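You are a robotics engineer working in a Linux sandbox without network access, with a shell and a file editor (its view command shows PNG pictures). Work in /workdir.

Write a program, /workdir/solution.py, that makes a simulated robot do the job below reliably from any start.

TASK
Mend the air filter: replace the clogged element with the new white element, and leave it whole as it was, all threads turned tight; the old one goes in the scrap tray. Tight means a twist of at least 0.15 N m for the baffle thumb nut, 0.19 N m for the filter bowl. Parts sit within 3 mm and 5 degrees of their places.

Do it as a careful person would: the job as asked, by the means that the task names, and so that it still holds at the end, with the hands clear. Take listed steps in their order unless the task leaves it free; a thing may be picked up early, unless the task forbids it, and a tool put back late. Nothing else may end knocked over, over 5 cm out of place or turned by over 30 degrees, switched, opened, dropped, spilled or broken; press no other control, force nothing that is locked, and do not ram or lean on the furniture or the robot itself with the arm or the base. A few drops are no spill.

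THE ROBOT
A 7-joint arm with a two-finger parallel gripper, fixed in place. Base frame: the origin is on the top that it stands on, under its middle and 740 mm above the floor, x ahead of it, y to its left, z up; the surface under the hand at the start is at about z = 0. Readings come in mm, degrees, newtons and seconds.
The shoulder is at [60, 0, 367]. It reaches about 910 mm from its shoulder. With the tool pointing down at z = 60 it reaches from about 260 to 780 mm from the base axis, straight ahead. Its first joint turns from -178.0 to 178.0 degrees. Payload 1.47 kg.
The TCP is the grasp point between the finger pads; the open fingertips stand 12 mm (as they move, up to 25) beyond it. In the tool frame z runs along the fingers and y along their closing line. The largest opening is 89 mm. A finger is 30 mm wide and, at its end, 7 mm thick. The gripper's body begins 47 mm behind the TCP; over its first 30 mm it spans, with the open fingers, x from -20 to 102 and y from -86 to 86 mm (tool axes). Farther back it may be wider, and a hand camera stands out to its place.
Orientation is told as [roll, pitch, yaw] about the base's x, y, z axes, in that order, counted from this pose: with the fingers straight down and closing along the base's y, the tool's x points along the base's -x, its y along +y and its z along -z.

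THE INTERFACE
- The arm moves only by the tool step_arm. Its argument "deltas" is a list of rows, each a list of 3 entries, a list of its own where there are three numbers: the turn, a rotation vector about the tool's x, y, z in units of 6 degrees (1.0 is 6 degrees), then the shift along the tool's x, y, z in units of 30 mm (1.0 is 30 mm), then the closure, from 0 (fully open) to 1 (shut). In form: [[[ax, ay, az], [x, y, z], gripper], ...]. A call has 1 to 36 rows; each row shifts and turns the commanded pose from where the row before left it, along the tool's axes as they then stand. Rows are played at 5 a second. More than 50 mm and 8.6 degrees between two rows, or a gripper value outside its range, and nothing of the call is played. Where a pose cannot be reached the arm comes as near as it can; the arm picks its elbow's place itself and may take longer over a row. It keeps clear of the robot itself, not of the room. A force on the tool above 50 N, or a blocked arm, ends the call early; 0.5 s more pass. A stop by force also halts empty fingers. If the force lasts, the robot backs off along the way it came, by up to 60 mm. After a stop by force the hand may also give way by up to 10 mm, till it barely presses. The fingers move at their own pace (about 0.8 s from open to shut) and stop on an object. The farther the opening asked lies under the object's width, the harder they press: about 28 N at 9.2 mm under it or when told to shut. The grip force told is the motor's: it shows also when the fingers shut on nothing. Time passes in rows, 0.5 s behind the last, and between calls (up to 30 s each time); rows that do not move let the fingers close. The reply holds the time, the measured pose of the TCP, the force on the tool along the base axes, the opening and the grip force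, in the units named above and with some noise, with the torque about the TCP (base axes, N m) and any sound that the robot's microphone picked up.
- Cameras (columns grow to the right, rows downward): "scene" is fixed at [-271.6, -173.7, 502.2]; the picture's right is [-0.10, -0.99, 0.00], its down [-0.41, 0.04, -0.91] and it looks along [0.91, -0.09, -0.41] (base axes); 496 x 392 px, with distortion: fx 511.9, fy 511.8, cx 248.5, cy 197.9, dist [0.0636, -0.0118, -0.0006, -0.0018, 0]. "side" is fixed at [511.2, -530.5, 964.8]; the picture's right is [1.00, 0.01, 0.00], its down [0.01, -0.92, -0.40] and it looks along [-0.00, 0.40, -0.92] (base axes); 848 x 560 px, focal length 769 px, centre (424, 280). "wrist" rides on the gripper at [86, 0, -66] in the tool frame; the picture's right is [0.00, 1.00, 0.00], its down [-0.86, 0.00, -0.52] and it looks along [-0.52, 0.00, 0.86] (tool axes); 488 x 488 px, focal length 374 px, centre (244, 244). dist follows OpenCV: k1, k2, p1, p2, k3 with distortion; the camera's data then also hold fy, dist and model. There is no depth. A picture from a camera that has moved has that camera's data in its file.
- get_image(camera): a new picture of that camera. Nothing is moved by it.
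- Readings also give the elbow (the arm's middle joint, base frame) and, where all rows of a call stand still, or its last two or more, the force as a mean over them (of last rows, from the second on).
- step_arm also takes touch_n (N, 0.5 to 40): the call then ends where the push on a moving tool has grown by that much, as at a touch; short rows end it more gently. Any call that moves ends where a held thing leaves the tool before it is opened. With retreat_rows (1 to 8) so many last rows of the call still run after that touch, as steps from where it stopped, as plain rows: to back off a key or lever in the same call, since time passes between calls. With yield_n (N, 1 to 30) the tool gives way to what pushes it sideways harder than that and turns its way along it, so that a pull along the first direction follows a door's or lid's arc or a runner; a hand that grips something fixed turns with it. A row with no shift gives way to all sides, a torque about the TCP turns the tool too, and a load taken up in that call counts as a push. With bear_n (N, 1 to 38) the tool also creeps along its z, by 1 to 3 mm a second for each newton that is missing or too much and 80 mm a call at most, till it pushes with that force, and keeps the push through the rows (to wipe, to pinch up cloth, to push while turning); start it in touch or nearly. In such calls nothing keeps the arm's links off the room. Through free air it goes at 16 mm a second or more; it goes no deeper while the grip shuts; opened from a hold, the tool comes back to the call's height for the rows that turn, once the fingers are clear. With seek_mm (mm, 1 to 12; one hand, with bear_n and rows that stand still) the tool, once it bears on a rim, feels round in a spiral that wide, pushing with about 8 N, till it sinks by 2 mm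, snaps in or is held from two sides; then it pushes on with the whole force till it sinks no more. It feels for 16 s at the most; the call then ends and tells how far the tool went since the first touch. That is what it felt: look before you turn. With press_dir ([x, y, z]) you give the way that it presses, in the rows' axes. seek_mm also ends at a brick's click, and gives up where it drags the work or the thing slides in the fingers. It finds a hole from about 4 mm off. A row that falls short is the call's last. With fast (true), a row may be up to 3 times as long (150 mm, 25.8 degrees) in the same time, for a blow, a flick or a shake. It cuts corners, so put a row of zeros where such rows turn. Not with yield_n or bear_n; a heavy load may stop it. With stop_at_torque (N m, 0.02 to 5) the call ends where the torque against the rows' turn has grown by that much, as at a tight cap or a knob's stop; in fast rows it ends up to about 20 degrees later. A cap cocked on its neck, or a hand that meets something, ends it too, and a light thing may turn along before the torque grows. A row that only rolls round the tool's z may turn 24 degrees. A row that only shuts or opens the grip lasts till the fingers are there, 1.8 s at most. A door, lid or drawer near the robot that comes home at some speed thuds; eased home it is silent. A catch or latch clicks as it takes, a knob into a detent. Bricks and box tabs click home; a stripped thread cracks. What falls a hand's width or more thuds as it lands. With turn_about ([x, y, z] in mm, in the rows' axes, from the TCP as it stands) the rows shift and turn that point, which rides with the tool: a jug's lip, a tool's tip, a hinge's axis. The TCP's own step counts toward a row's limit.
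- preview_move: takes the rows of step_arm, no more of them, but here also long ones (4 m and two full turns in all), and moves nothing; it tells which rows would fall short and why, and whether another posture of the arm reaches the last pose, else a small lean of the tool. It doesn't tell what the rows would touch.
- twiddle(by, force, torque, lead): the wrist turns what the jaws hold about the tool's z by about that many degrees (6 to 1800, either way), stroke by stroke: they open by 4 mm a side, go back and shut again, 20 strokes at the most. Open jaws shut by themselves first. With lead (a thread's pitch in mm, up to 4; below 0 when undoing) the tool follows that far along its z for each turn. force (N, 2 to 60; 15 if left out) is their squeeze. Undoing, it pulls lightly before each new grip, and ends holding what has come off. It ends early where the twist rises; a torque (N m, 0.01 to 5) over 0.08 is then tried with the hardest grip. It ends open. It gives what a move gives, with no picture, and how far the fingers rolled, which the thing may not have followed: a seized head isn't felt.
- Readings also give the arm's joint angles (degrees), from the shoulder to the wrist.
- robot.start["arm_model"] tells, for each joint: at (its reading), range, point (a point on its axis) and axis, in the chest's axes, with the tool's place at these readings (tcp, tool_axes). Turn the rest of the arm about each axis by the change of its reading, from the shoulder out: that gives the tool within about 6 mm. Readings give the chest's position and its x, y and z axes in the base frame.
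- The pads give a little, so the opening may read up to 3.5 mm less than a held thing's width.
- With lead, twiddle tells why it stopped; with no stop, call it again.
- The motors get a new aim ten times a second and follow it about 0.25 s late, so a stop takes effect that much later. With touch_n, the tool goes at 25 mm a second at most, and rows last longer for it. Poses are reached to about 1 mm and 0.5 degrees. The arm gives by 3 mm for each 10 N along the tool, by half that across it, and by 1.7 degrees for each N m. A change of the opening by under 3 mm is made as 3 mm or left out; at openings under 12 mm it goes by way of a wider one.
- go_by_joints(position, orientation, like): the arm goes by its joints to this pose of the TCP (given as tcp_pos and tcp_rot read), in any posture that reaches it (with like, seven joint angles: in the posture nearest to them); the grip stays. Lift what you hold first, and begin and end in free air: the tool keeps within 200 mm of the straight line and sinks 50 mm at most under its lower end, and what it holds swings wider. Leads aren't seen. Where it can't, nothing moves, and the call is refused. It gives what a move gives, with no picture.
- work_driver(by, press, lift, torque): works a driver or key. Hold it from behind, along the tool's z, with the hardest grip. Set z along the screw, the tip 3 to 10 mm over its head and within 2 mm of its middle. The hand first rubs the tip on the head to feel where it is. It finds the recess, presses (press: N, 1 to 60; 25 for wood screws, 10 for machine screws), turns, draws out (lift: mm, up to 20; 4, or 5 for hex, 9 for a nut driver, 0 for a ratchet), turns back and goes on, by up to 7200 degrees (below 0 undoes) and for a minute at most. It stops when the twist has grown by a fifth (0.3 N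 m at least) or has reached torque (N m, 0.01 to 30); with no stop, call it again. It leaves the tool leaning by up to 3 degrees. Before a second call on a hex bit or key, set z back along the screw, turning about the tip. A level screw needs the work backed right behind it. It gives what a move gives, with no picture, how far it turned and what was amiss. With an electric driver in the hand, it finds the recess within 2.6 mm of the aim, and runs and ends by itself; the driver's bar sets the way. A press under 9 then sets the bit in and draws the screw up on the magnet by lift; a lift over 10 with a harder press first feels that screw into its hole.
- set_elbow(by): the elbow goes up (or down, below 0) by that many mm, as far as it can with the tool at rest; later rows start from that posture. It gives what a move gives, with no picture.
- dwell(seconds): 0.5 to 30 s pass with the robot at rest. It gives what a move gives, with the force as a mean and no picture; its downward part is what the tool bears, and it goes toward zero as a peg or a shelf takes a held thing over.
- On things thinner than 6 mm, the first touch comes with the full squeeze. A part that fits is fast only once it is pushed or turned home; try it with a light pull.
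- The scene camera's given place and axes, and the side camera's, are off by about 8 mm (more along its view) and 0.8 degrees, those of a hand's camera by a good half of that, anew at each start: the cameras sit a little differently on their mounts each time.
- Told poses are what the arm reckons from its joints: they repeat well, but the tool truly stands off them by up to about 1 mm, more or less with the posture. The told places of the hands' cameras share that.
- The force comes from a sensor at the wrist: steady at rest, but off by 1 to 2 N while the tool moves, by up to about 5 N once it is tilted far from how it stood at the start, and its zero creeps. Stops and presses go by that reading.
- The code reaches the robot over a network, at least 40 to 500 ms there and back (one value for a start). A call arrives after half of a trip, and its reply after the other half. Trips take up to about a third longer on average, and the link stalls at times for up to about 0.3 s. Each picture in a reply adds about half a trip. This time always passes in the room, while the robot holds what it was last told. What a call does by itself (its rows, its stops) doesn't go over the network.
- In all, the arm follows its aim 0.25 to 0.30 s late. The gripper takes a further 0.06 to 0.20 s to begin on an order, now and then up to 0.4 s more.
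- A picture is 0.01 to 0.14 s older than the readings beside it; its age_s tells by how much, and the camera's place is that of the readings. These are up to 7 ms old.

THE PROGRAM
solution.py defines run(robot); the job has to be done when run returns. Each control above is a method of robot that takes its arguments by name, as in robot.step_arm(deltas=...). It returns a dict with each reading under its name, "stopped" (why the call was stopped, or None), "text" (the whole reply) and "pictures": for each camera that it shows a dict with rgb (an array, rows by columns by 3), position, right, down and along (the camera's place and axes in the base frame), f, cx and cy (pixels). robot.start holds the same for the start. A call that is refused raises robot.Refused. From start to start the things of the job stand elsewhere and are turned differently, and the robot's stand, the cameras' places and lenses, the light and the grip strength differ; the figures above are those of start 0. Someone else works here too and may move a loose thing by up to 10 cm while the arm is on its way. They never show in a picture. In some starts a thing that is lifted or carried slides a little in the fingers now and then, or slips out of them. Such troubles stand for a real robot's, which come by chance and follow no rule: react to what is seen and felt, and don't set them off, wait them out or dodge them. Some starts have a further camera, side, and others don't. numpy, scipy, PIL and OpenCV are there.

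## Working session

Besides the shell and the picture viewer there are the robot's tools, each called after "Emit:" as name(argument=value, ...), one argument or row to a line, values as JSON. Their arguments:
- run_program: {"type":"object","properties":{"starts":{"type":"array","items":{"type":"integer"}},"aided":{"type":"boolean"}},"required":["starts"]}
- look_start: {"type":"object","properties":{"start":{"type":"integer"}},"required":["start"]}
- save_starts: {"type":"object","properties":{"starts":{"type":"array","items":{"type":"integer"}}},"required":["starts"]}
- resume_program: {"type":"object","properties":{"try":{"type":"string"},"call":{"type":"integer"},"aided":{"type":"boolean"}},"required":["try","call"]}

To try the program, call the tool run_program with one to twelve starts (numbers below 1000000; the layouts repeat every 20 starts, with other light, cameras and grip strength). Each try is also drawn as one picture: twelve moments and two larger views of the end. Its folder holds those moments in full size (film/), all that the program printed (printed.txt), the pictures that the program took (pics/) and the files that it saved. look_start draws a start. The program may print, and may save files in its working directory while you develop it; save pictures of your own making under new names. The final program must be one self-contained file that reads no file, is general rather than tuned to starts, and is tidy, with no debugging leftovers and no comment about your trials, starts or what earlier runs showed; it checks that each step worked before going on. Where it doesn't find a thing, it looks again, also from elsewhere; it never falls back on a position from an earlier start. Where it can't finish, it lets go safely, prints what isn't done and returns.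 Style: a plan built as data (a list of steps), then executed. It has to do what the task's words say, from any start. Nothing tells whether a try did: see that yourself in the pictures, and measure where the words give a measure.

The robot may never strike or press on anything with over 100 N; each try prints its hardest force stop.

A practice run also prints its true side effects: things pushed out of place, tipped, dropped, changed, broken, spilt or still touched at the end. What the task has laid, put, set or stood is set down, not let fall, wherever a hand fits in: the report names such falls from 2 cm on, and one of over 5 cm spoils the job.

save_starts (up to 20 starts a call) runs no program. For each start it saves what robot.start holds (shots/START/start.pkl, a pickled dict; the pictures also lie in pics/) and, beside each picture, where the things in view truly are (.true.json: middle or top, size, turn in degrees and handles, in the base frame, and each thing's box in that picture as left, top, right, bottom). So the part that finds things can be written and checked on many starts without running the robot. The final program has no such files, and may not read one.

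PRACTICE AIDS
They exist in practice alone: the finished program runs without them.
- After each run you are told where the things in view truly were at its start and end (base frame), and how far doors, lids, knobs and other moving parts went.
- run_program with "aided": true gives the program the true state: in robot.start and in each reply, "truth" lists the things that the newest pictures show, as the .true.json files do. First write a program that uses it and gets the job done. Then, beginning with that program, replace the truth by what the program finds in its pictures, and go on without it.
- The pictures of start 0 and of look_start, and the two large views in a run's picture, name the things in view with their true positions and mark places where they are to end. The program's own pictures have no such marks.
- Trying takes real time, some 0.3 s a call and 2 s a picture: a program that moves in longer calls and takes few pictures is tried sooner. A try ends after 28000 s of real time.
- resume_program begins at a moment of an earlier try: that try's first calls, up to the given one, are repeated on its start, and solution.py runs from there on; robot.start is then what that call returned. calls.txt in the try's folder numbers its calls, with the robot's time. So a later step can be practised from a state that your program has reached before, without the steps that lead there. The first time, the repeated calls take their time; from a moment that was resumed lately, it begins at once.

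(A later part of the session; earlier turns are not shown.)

View /workdir/pics/m_wrist0.png

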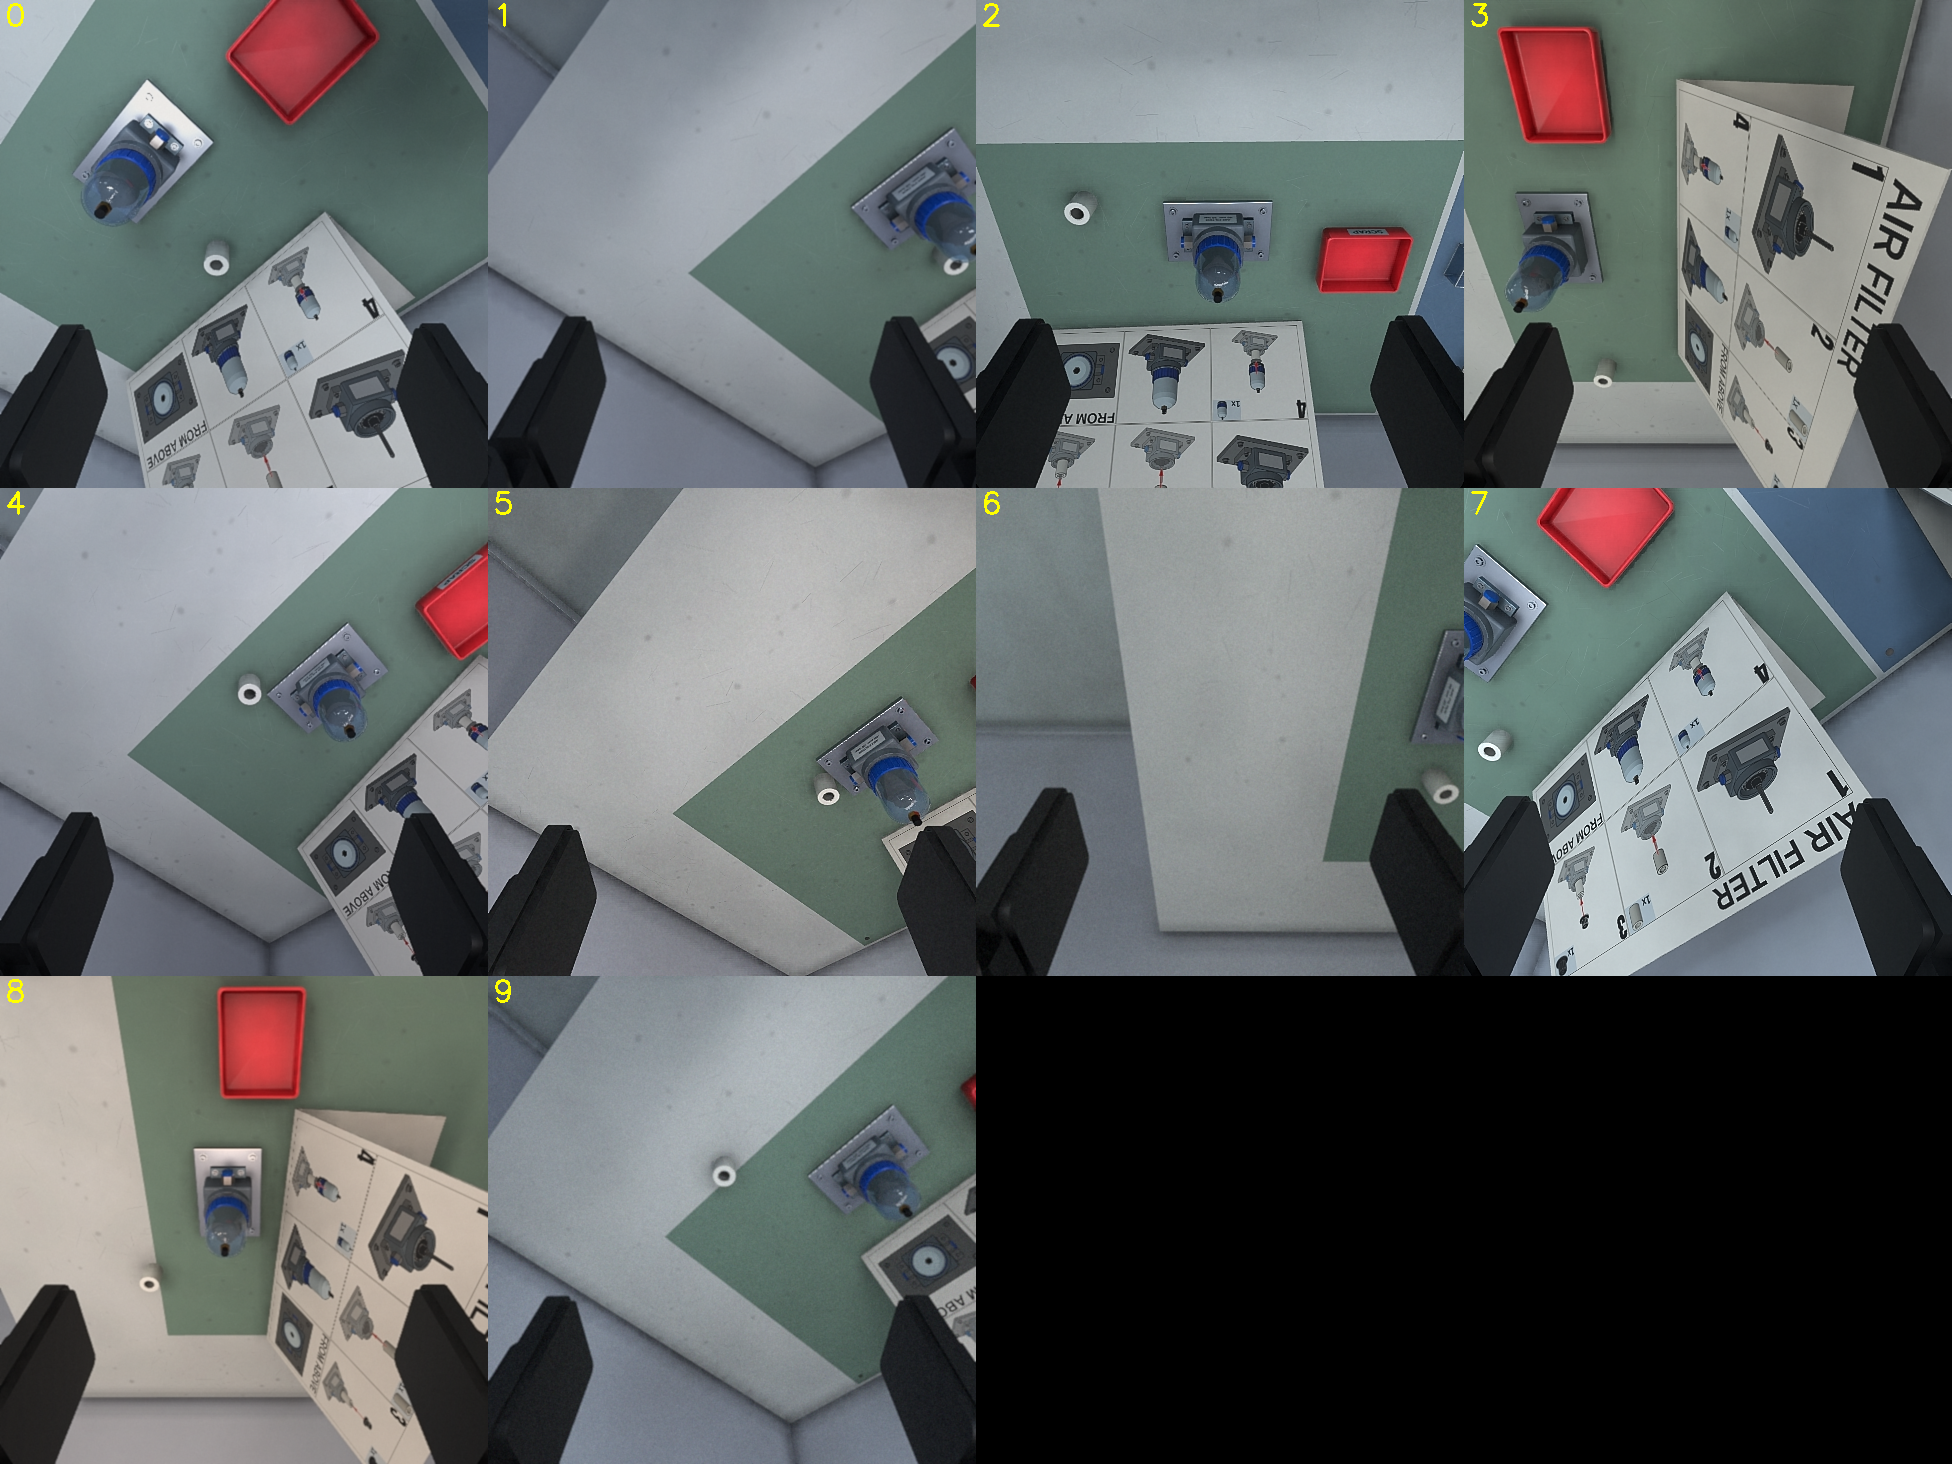

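View /workdir/pics/m_wrist10.png

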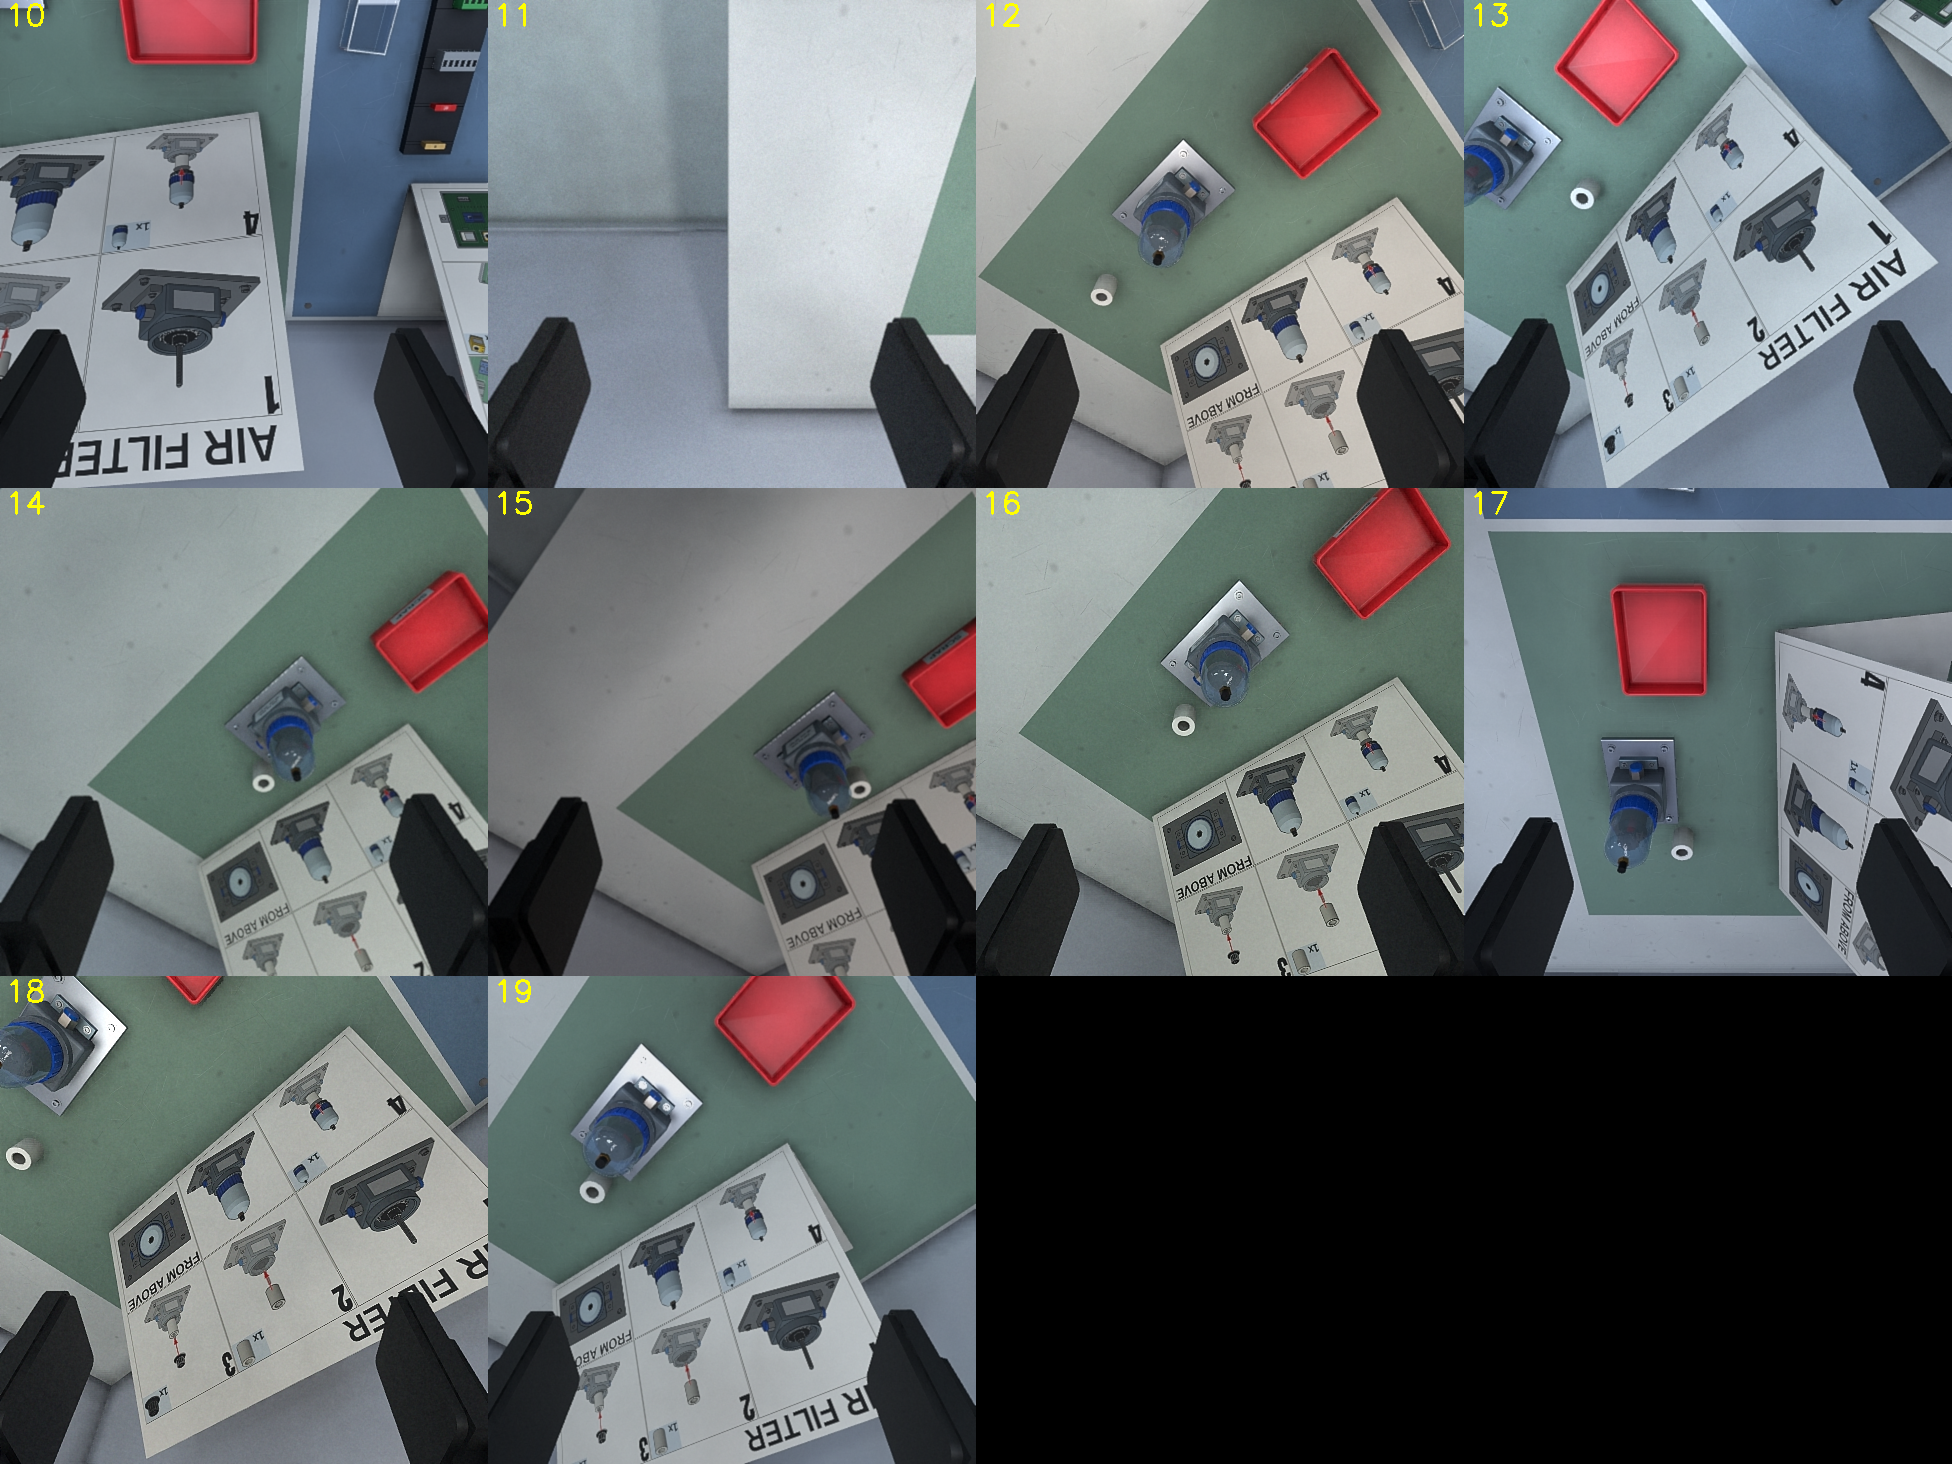

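View /workdir/pics/m_scene0.png

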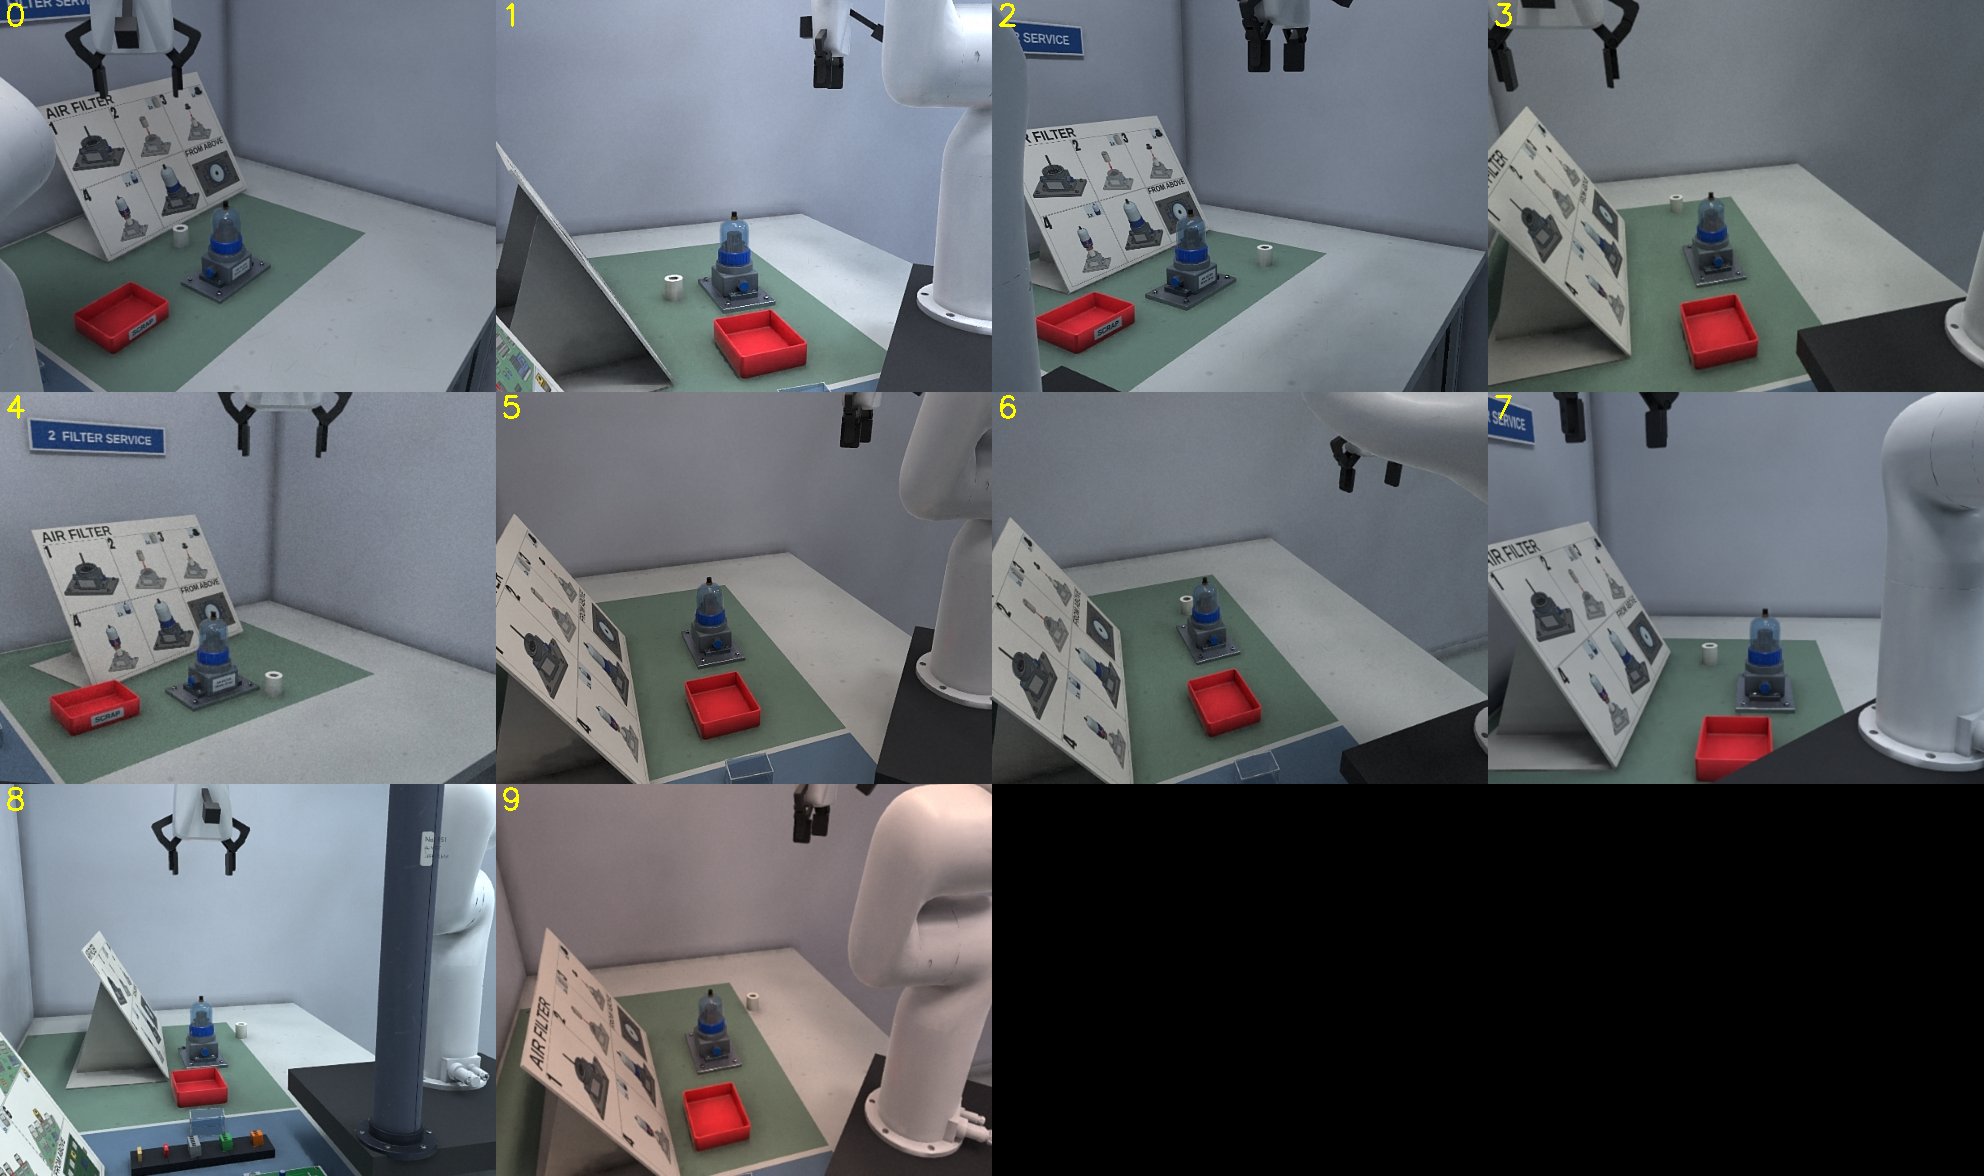

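View /workdir/pics/m_scene10.png

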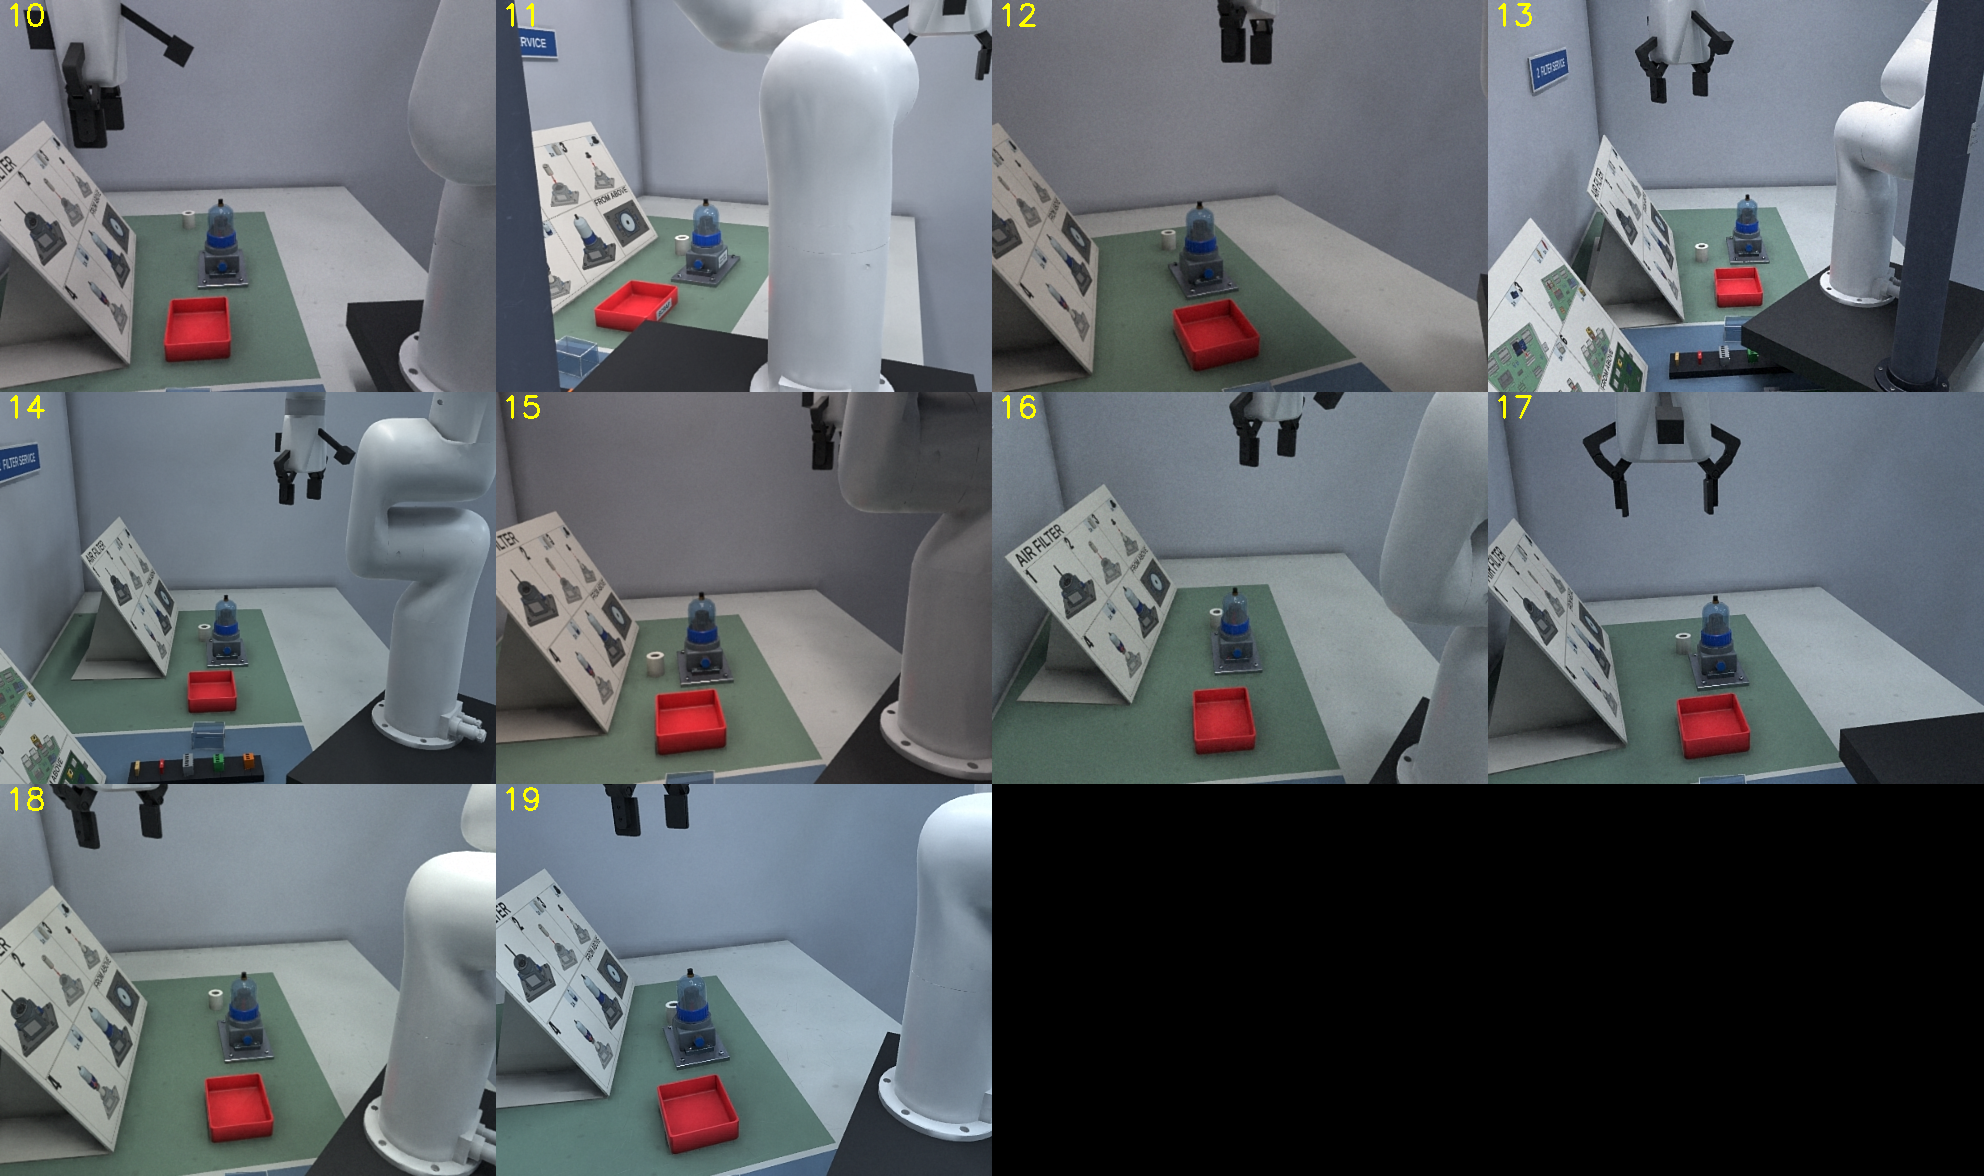

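View /workdir/pics/m_side0.png

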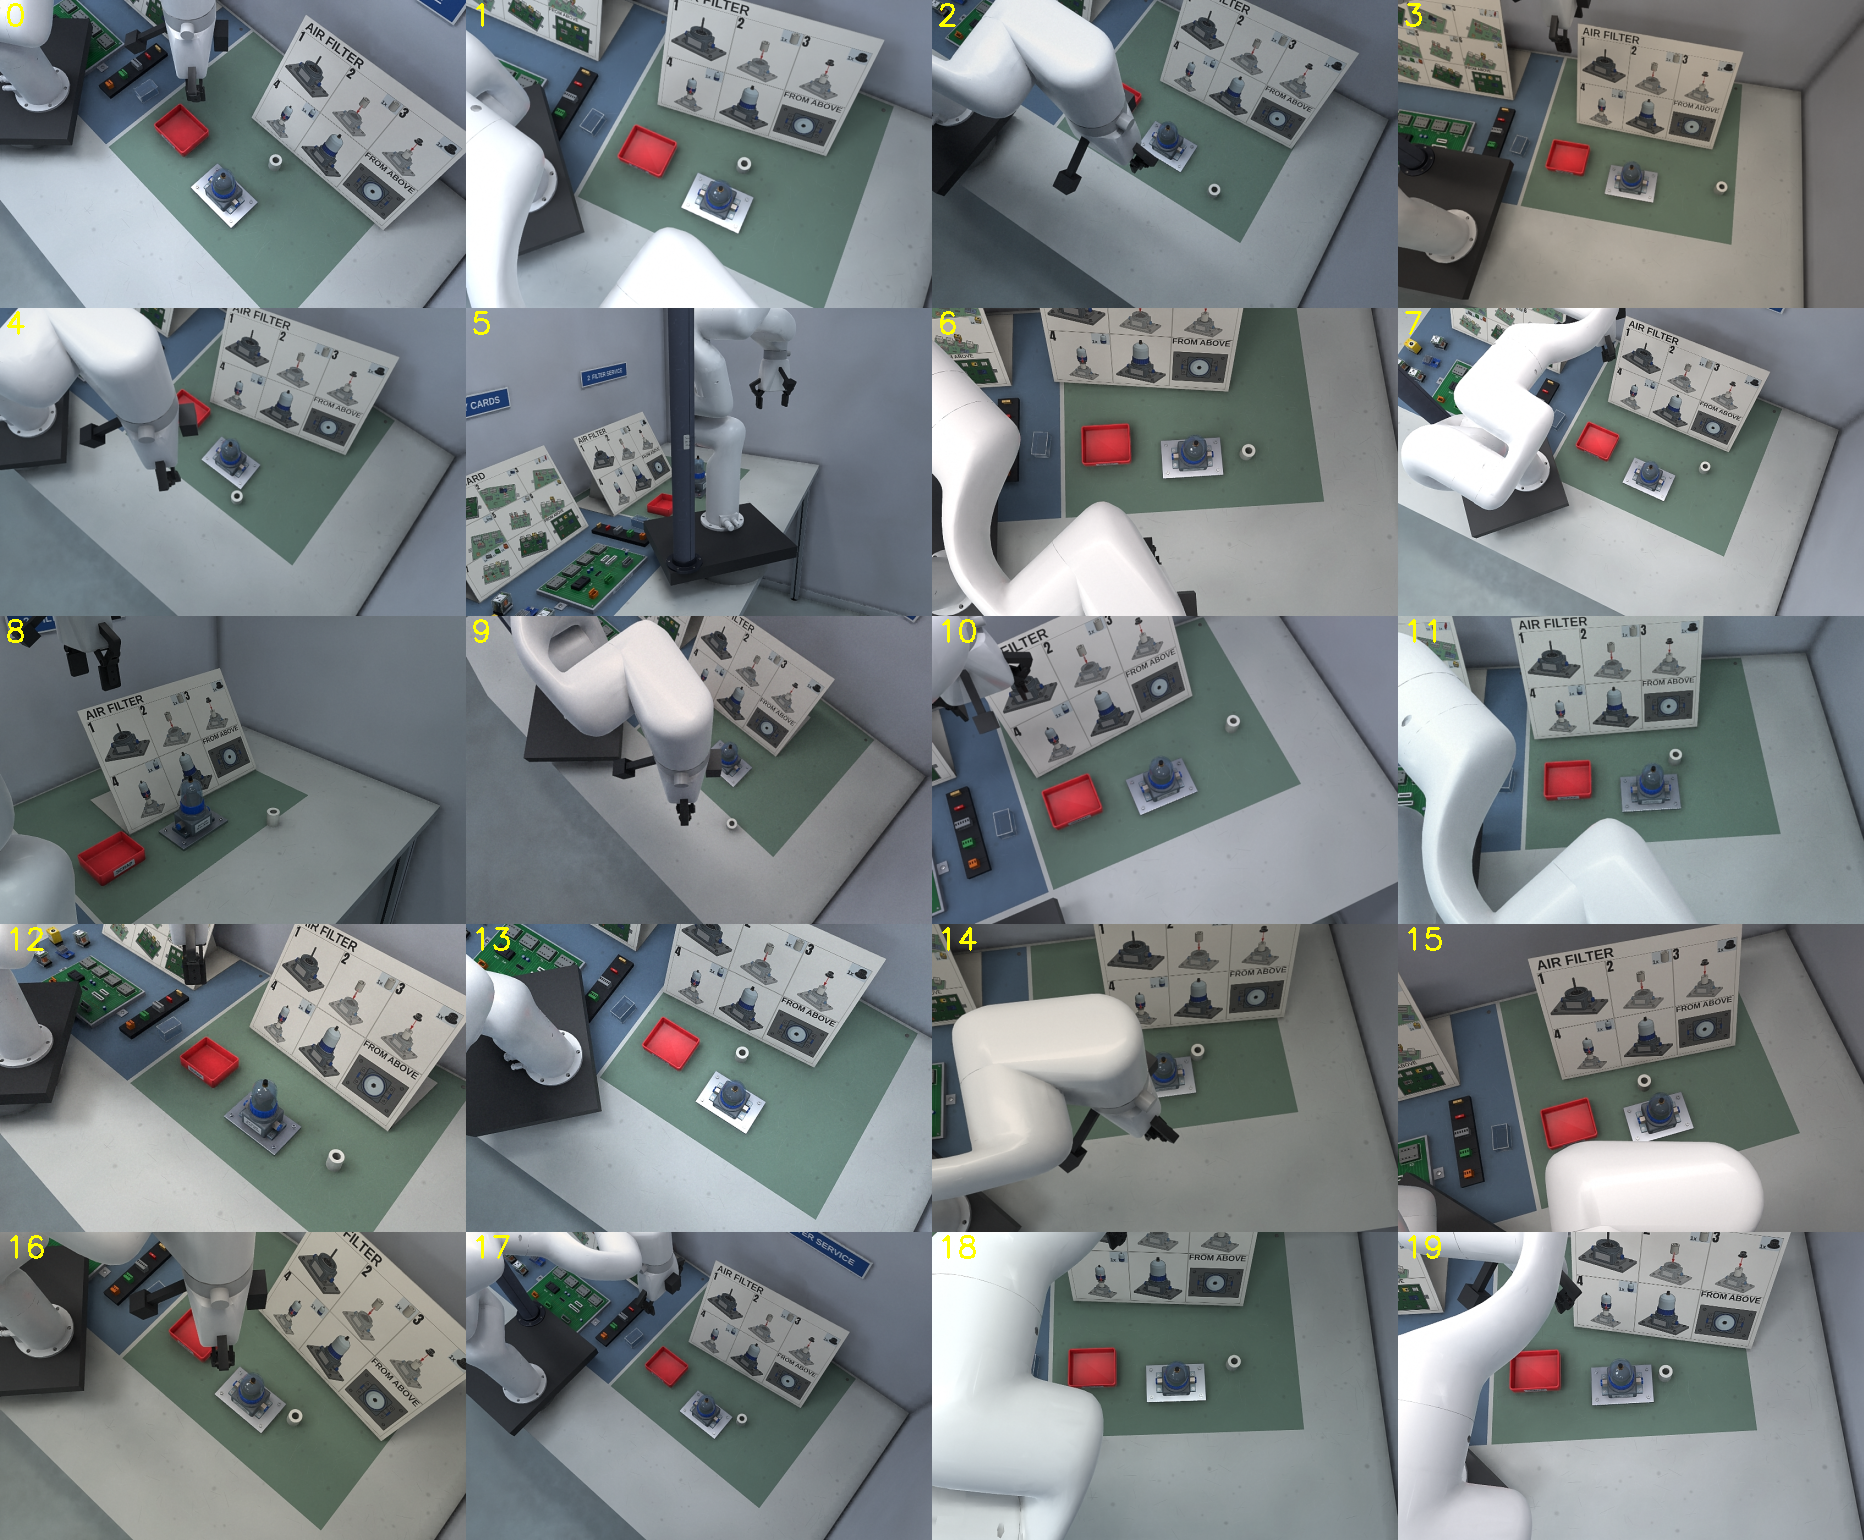

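```bash
mkdir -p /workdir/dev; cd /workdir; cat > dev/lib0.py <<'EOF'
import numpy as np, cv2, pickle
from scipy.spatial.transform import Rotation as Rot
DOWN = np.diag([-1.0, 1.0, -1.0])
def rot_of(rpy):
    return Rot.from_euler('xyz', rpy, degrees=True).as_matrix() @ DOWN
class Arm:
    def __init__(s, robot):
        s.r = robot; s.grip = 0.0; s.note(robot.start); s.sync(); s.shots=[]
        if s.last['grasp_force']>5: s.grip=1.0
        else: s.grip=float(np.clip(1-s.last['width']/88.8,0,1))
    def note(s, o):
        s.last = o
        s.pos = np.array(o['tcp_pos'], float); s.R = rot_of(o['tcp_rot'])
        return o
    def sync(s):
        s.cp = s.pos.copy(); s.cR = s.R.copy()
    def show(s, tag):
        o=s.last
        print('##',tag); print('   '+' | '.join(l for l in o['text'].split('\n') if not l.startswith(('chest','elbow','truth')))[:900])
    def rows(s, p, R, step=40, ang=8):
        p0, R0 = s.pos, s.R
        rv = Rot.from_matrix(R0.T @ R).as_rotvec()
        n = int(max(1, np.ceil(np.linalg.norm(p - p0) / step), np.ceil(np.degrees(np.linalg.norm(rv)) / ang)))
        out = []
        for i in range(n):
            Ri = R0 @ Rot.from_rotvec(rv * i / n).as_matrix()
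            out.append([(np.degrees(rv) / n / 6).tolist(), (Ri.T @ (p - p0) / n / 30).tolist(), s.grip])
        return out
    def move(s, p, rpy, step=40, **kw):
        rows = s.rows(np.array(p, float), rot_of(rpy), step)
        for i in range(0, len(rows), 36):
            o = s.note(s.r.step_arm(deltas=rows[i:i+36], **kw))
            if o['stopped']: break
        return o
    def setgrip(s, g):
        s.grip = g
        return s.note(s.r.step_arm(deltas=[[[0,0,0],[0,0,0],g]]))
    def pic(s, cam='wrist', tag=''):
        o = s.r.get_image(camera=cam)
        p = o['pictures'][cam]
        s.shots.append(dict(p, tag=tag, tcp=s.last['tcp_pos'], rot=s.last['tcp_rot'], width=s.last['width'], truth=o.get('truth')))
        pickle.dump(s.shots, open('shots.pkl','wb'))
        return p
EOF
cat dev/lib0.py > solution.py; cat >> solution.py <<'EOF'
def run(robot):
    a = Arm(robot)
    print(robot.start.keys()); print(robot.start.get('truth'))
    F = np.array([495., -226.])
    o=a.move([*F, 260], [0,0,0]); a.show('above'); print(o.keys(), list(o['pictures'])); a.pic()
    o=a.move([*F, 175], [0,0,0]); a.show('above'); a.pic()
    o=a.move([*F, 175], [0,0,45]); a.show('above'); a.pic()
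    d=np.array([1,1])/2**.5
    a.move([*(F-d*70), 175], [0,-30,45]); a.show('x')
    a.move([*(F-d*70), 100], [0,-40,45]); a.show('x'); a.pic()
    a.move([*(F-d*70), 200], [0,-30,45]); a.show('x')
    e=np.array([1,-1])/2**.5
    a.move([*(F+d*130+e*0), 230], [0,-25,45]); a.show('x'); a.pic()
    a.move([*(F+d*200+e*-20), 220], [0,-25,45]); a.show('x'); a.pic()
    a.move([*(F+d*200+e*110), 220], [0,-25,45]); a.show('x'); a.pic()
    a.move([*(F+d*200+e*220), 220], [0,-25,45]); a.show('x'); a.pic()
    a.move([*(F+d*140+e*-20), 130], [0,-25,45]); a.show('x'); a.pic()
    a.move([*(F+d*100+e*-20), 300], [0,0,45]); a.show('x')
EOF
```

```text
(no output)
```

Emit:
run_program(
  starts=[0],
  aided=true,
)

```text
start 0: the program ran to its end; ended at 26 s after 21 calls; force stops 0; side effects: none; picture: runs/002_start0/film.png
truly, at the start (base frame, mm): white element middle [618.0, -147.0, 18.0], turned 108.0 degrees; baffle thumb nut middle [495.0, -226.0, 99.0], turned -45.0 degrees; filter bowl middle [495.0, -226.0, 95.0], turned -45.0 degrees; clogged element middle [495.0, -226.0, 72.0], turned -45.0 degrees; scrap tray top [385.0, -60.0, 4.0], turned 135.0 degrees; scrap tray middle [385.0, -60.0, 15.0], turned -45.0 degrees; fuse cover middle [286.0, 53.0, 16.0], turned 39.0 degrees; leaflet middle [780.0, -92.0, 133.0], turned -44.0 degrees
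truly, at the end (base frame, mm): white element middle [618.0, -147.0, 18.0], turned 108.0 degrees; baffle thumb nut middle [495.0, -226.0, 99.0], turned -45.0 degrees; filter bowl middle [495.0, -226.0, 95.0], turned -45.0 degrees; clogged element middle [495.0, -226.0, 72.0], turned -45.0 degrees; scrap tray top [385.0, -60.0, 4.0], turned 135.0 degrees; leaflet middle [780.0, -92.0, 133.0], turned -44.0 degrees; scrap tray middle [385.0, -60.0, 15.0], turned -45.0 degrees; fuse cover middle [286.0, 53.0, 16.0], turned 39.0 degrees
.19, -0.04] | width: 88.8 | grasp_force: 0.0 | joint angles: [-175.4, -55.2, 116.7, 119.6, 89.6, 87.1, 28.2] | joints allow a turn about the tool's z of: [140.0, -200.0]
## x
   time_s: 10.8 | tcp_pos: [445.4, -275.0, 199.1] | tcp_rot: [0.0, -30.1, 45.1] | contact_force: [-0.8, -0.5, 0.2] | wrist_torque: [0.04, -0.09, -0.04] | width: 88.8 | grasp_force: 0.0 | joint angles: [-159.2, -47.2, 99.6, 121.6, 76.1, 84.7, 40.4] | joints allow a turn about the tool's z of: [130.0, -220.0]
## x
   time_s: 13.6 | tcp_pos: [586.9, -134.6, 229.4] | tcp_rot: [-0.1, -25.0, 45.0] | contact_force: [-0.6, -0.7, 0.2] | wrist_torque: [0.08, -0.07, -0.02] | width: 88.8 | grasp_force: 0.0 | joint angles: [-136.3, -50.7, 98.1, 114.1, 79.8, 77.4, 67.0] | joints allow a turn about the tool's z of: [110.0, -250.0]
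## x
   time_s: 15.2 | tcp_pos: [622.4, -70.8, 220.6] | tcp_rot: [0.1, -24.9, 45.1] | contact_force: [-0.5, -0.8, 0.0] | wrist_torque: [0.1, -0.07, -0.01] | width: 88.8 | grasp_force: 0.0 | joint angles: [-131.0, -52.6, 100.8, 111.5, 82.5, 74.1, 74.1] | joints allow a turn about the tool's z of: [100.0, -250.0]
## x
   time_s: 17.1 | tcp_pos: [713.9, -162.0, 219.4] | tcp_rot: [0.3, -24.9, 45.2] | contact_force: [-0.9, -0.7, 0.2] | wrist_torque: [0.08, -0.15, -0.02] | width: 88.8 | grasp_force: 0.0 | joint angles: [-159.5, -62.5, 110.3, 79.8, 83.7, 81.1, 79.4] | joints allow a turn about the tool's z of: [90.0, -250.0]
## x
   time_s: 19.6 | tcp_pos: [764.6, -210.4, 219.9] | tcp_rot: [-0.1, -25.0, 44.8] | contact_force: [-0.7, -1.0, 0.1] | wrist_torque: [0.11, -0.09, 0.0] | width: 88.8 | grasp_force: 0.1 | joint angles: [-175.1, -77.4, 99.4, 53.3, 99.3, 90.9, 88.1] | out of reach, approached as far as the arm can: row 2 (row 2: joint 1 at its end (1 is at the shoulder); short by 3.0 mm and 0.0 degrees) | joints allow a turn about the tool's z of: [80.0, -260.0]
## x
   time_s: 22.8 | tcp_pos: [579.8, -114.1, 130.0] | tcp_rot: [-0.1, -25.1, 44.8] | contact_force: [-0.6, -0.9, 0.1] | wrist_torque: [0.11, -0.08, 0.0] | width: 88.8 | grasp_force: 0.0 | joint angles: [-133.5, -73.5, 98.3, 118.7, 102.0, 86.2, 62.0] | joints allow a turn about the tool's z of: [110.0, -250.0]
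## x
   time_s: 25.8 | tcp_pos: [551.5, -140.8, 299.8] | tcp_rot: [0.2, 0.0, 45.3] | contact_force: [0.3, 0.1, 0.2] | wrist_torque: [-0.02, 0.05, -0.01] | width: 88.8 | grasp_force: 0.1 | joint angles: [-131.0, -71.9, 76.1, 104.3, 68.8, 98.4, 75.7] | joints allow a turn about the tool's z of: [100.0, -280.0]
```

```bash
cd /workdir; ls -R runs/002_start0 | head -50; cut -c1-700 runs/002_start0/printed.txt | head -16; cat runs/002_start0/calls.txt | cut -c1-200
cat > dev/mont.py <<'EOF'
import sys,pickle,cv2,numpy as np
run=sys.argv[1]; sh=pickle.load(open(f'/workdir/runs/{run}/shots.pkl','rb'))
idx=[int(i) for i in sys.argv[2].split(',')] if len(sys.argv)>2 and sys.argv[2]!='all' else range(len(sh))
sc=float(sys.argv[3]) if len(sys.argv)>3 else 1
nc=int(sys.argv[4]) if len(sys.argv)>4 else 3
ims=[]
for i in idx:
    im=sh[i]['rgb'][:,:,::-1].copy()
    if im.shape[:2]!=(488,488):
        c=np.zeros((488,488,3),np.uint8); k=488/im.shape[1]; im=cv2.resize(im,None,fx=k,fy=k); c[:im.shape[0],:im.shape[1]]=im[:488,:488]; im=c
    im=cv2.resize(im,None,fx=sc,fy=sc,interpolation=cv2.INTER_CUBIC if sc>1 else cv2.INTER_AREA)
    cv2.putText(im,f"{i} {sh[i].get('tag','')}",(5,18),0,.6,(0,255,255),2); ims.append(im)
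while len(ims)%nc: ims.append(ims[0]*0)
cv2.imwrite('/workdir/pics/m.png',np.vstack([np.hstack(ims[i:i+nc]) for i in range(0,len(ims),nc)]))
EOF
python3 dev/mont.py 002_start0 all 1.2 3
```

```text
runs/002_start0:
calls.txt
film
film.png
pics
printed.txt
shots.pkl
solution.py

runs/002_start0/film:
00_0s.png
01_0s.png
02_6s.png
03_6s.png
04_11s.png
05_11s.png
06_17s.png
07_17s.png
08_23s.png
09_23s.png
10_26s.png
11_26s.png

runs/002_start0/pics:
000_scene.json
000_scene.png
000_side.json
000_side.png
000_wrist.json
000_wrist.png
002_wrist.json
002_wrist.png
004_wrist.json
004_wrist.png
007_wrist.json
007_wrist.png
010_wrist.json
010_wrist.png
014_wrist.json
014_wrist.png
016_wrist.json
016_wrist.png
019_wrist.json
019_wrist.png
021_wrist.json
021_wrist.png
024_wrist.json
024_wrist.png
dict_keys(['stopped', 'text', 'time_s', 'tcp_pos', 'tcp_rot', 'contact_force', 'wrist_torque', 'width', 'grasp_force', 'joint angles', 'elbow', 'chest position', 'chest axes', 'truth', 'pictures', 'arm_model'])
[{'name': 'white element', 'centre': [618.0, -147.0, 18.0], 'size': [30.0, 30.0, 36.0], 'yaw': 108.0, 'tilt': 0, 'foot_top_z': [0.0, 36.0]}, {'name': 'baffle thumb nut', 'centre': [495.0, -226.0, 99.0], 'size': [37.0, 37.0, 19.0], 'yaw': -45.0, 'tilt': 0, 'foot_top_z': [90.0, 109.0]}, {'name': 'filter bowl', 'centre': [495.0, -226.0, 95.0], 'size': [55.0, 55.0, 98.0], 'yaw': -45.0, 'tilt': 0, 'foot_top_z': [46.0, 144.0]}, {'name': 'clogged element', 'centre': [495.0, -226.0, 72.0], 'size': [30.0, 30.0, 36.0], 'yaw': -45.0, 'tilt': 0, 'foot_top_z': [54.0, 90.0]}, {'name': 'scrap tray', 'top': [385.0, -60.0, 4.0], 'size': [100.0, 80.0], 'yaw': 135.0}, {'name': 'scrap tray', 'centre': [385.0, -
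## above
   time_s: 1.5 | tcp_pos: [495.2, -225.7, 260.4] | tcp_rot: [0.2, 0.1, 0.1] | contact_force: [0.3, 0.0, 0.3] | wrist_torque: [-0.01, 0.05, 0.0] | width: 88.8 | grasp_force: 0.2 | joint angles: [-135.0, -45.5, 92.7, 114.8, 48.9, 71.3, 118.3] | joints allow a turn about the tool's z of: [60.0, -320.0]
dict_keys(['stopped', 'text', 'time_s', 'tcp_pos', 'tcp_rot', 'contact_force', 'wrist_torque', 'width', 'grasp_force', 'joint angles', 'elbow', "joints allow a turn about the tool's z of", 'chest position', 'chest axes', 'truth', 'pictures']) []
## above
   time_s: 3.3 | tcp_pos: [494.7, -227.1, 174.4] | tcp_rot: [0.0, 0.1, 0.0] | contact_force: [-0.1, 0.0, -0.3] | wrist_torque: [-0.01, 0.0, 0.0] | width: 88.8 | grasp_force: 0.0 | joint angles: [-140.4, -50.3, 103.7, 118.6, 57.6, 62.3, 114.1] | joints allow a turn about the tool's z of: [60.0, -310.0]
## above
   time_s: 5.7 | tcp_pos: [495.4, -225.3, 175.3] | tcp_rot: [-0.2, 0.0, 45.1] | contact_force: [0.0, 0.1, 0.0] | wrist_torque: [-0.01, -0.02, -0.01] | width: 88.8 | grasp_force: 0.0 | joint angles: [-142.1, -43.9, 107.9, 119.6, 51.7, 57.1, 72.5] | joints allow a turn about the tool's z of: [110.0, -270.0]
## x
   time_s: 7.8 | tcp_pos: [444.9, -275.9, 175.2] | tcp_rot: [-0.1, -30.0, 45.0] | contact_force: [-1.5, -0.9, 0.3] | wrist_torque: [0.08, -0.16, -0.06] | width: 88.8 | grasp_force: 0.1 | joint angles: [-169.5, -33.2, 116.7, 123.0, 67.6, 68.4, 42.4] | joints allow a turn about the tool's z of: [130.0, -220.0]
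## x
   time_s: 9.0 | tcp_pos: [445.4, -276.0, 100.7] | tcp_rot: [-0.3, -40.0, 45.0] | contact_force: [-1.4, -1.2, -0.5] | wrist_torque: [0.14, -0.19, -0.04] | width: 88.8 | grasp_force: 0.0 | joint angles: [-175.4, -55.2, 116.7, 119.6, 89.6, 87.1, 28.2] | joints allow a turn about the tool's z of: [140.0, -200.0]
## x
   time_s: 10.8 | tcp_pos: [445.4, -275.0, 199.1] | tcp_rot: [0.0, -30.1, 45.1] | contact_force: [-0.8, -0.5, 0.2] | wrist_torque: [0.04, -0.09, -0.04] | width: 88.8 | grasp_force: 0.0 | joint angles: [-159.2, -47.2, 99.6, 121.6, 76.1, 84.7, 40.4] | joints allow a turn about the tool's z of: [130.0, -220.0]
## x
1 1.5 s step_arm
2 1.8 s get_image
3 3.3 s step_arm
4 3.6 s get_image
5 5.7 s step_arm
6 5.9 s get_image
7 7.8 s step_arm
8 9.0 s step_arm
9 9.2 s get_image
10 10.8 s step_arm
11 13.6 s step_arm
12 13.8 s get_image
13 15.2 s step_arm
14 15.4 s get_image
15 17.1 s step_arm
16 17.4 s get_image
17 19.6 s step_arm
18 19.9 s get_image
19 22.8 s step_arm
20 23.0 s get_image
21 25.8 s step_arm
```

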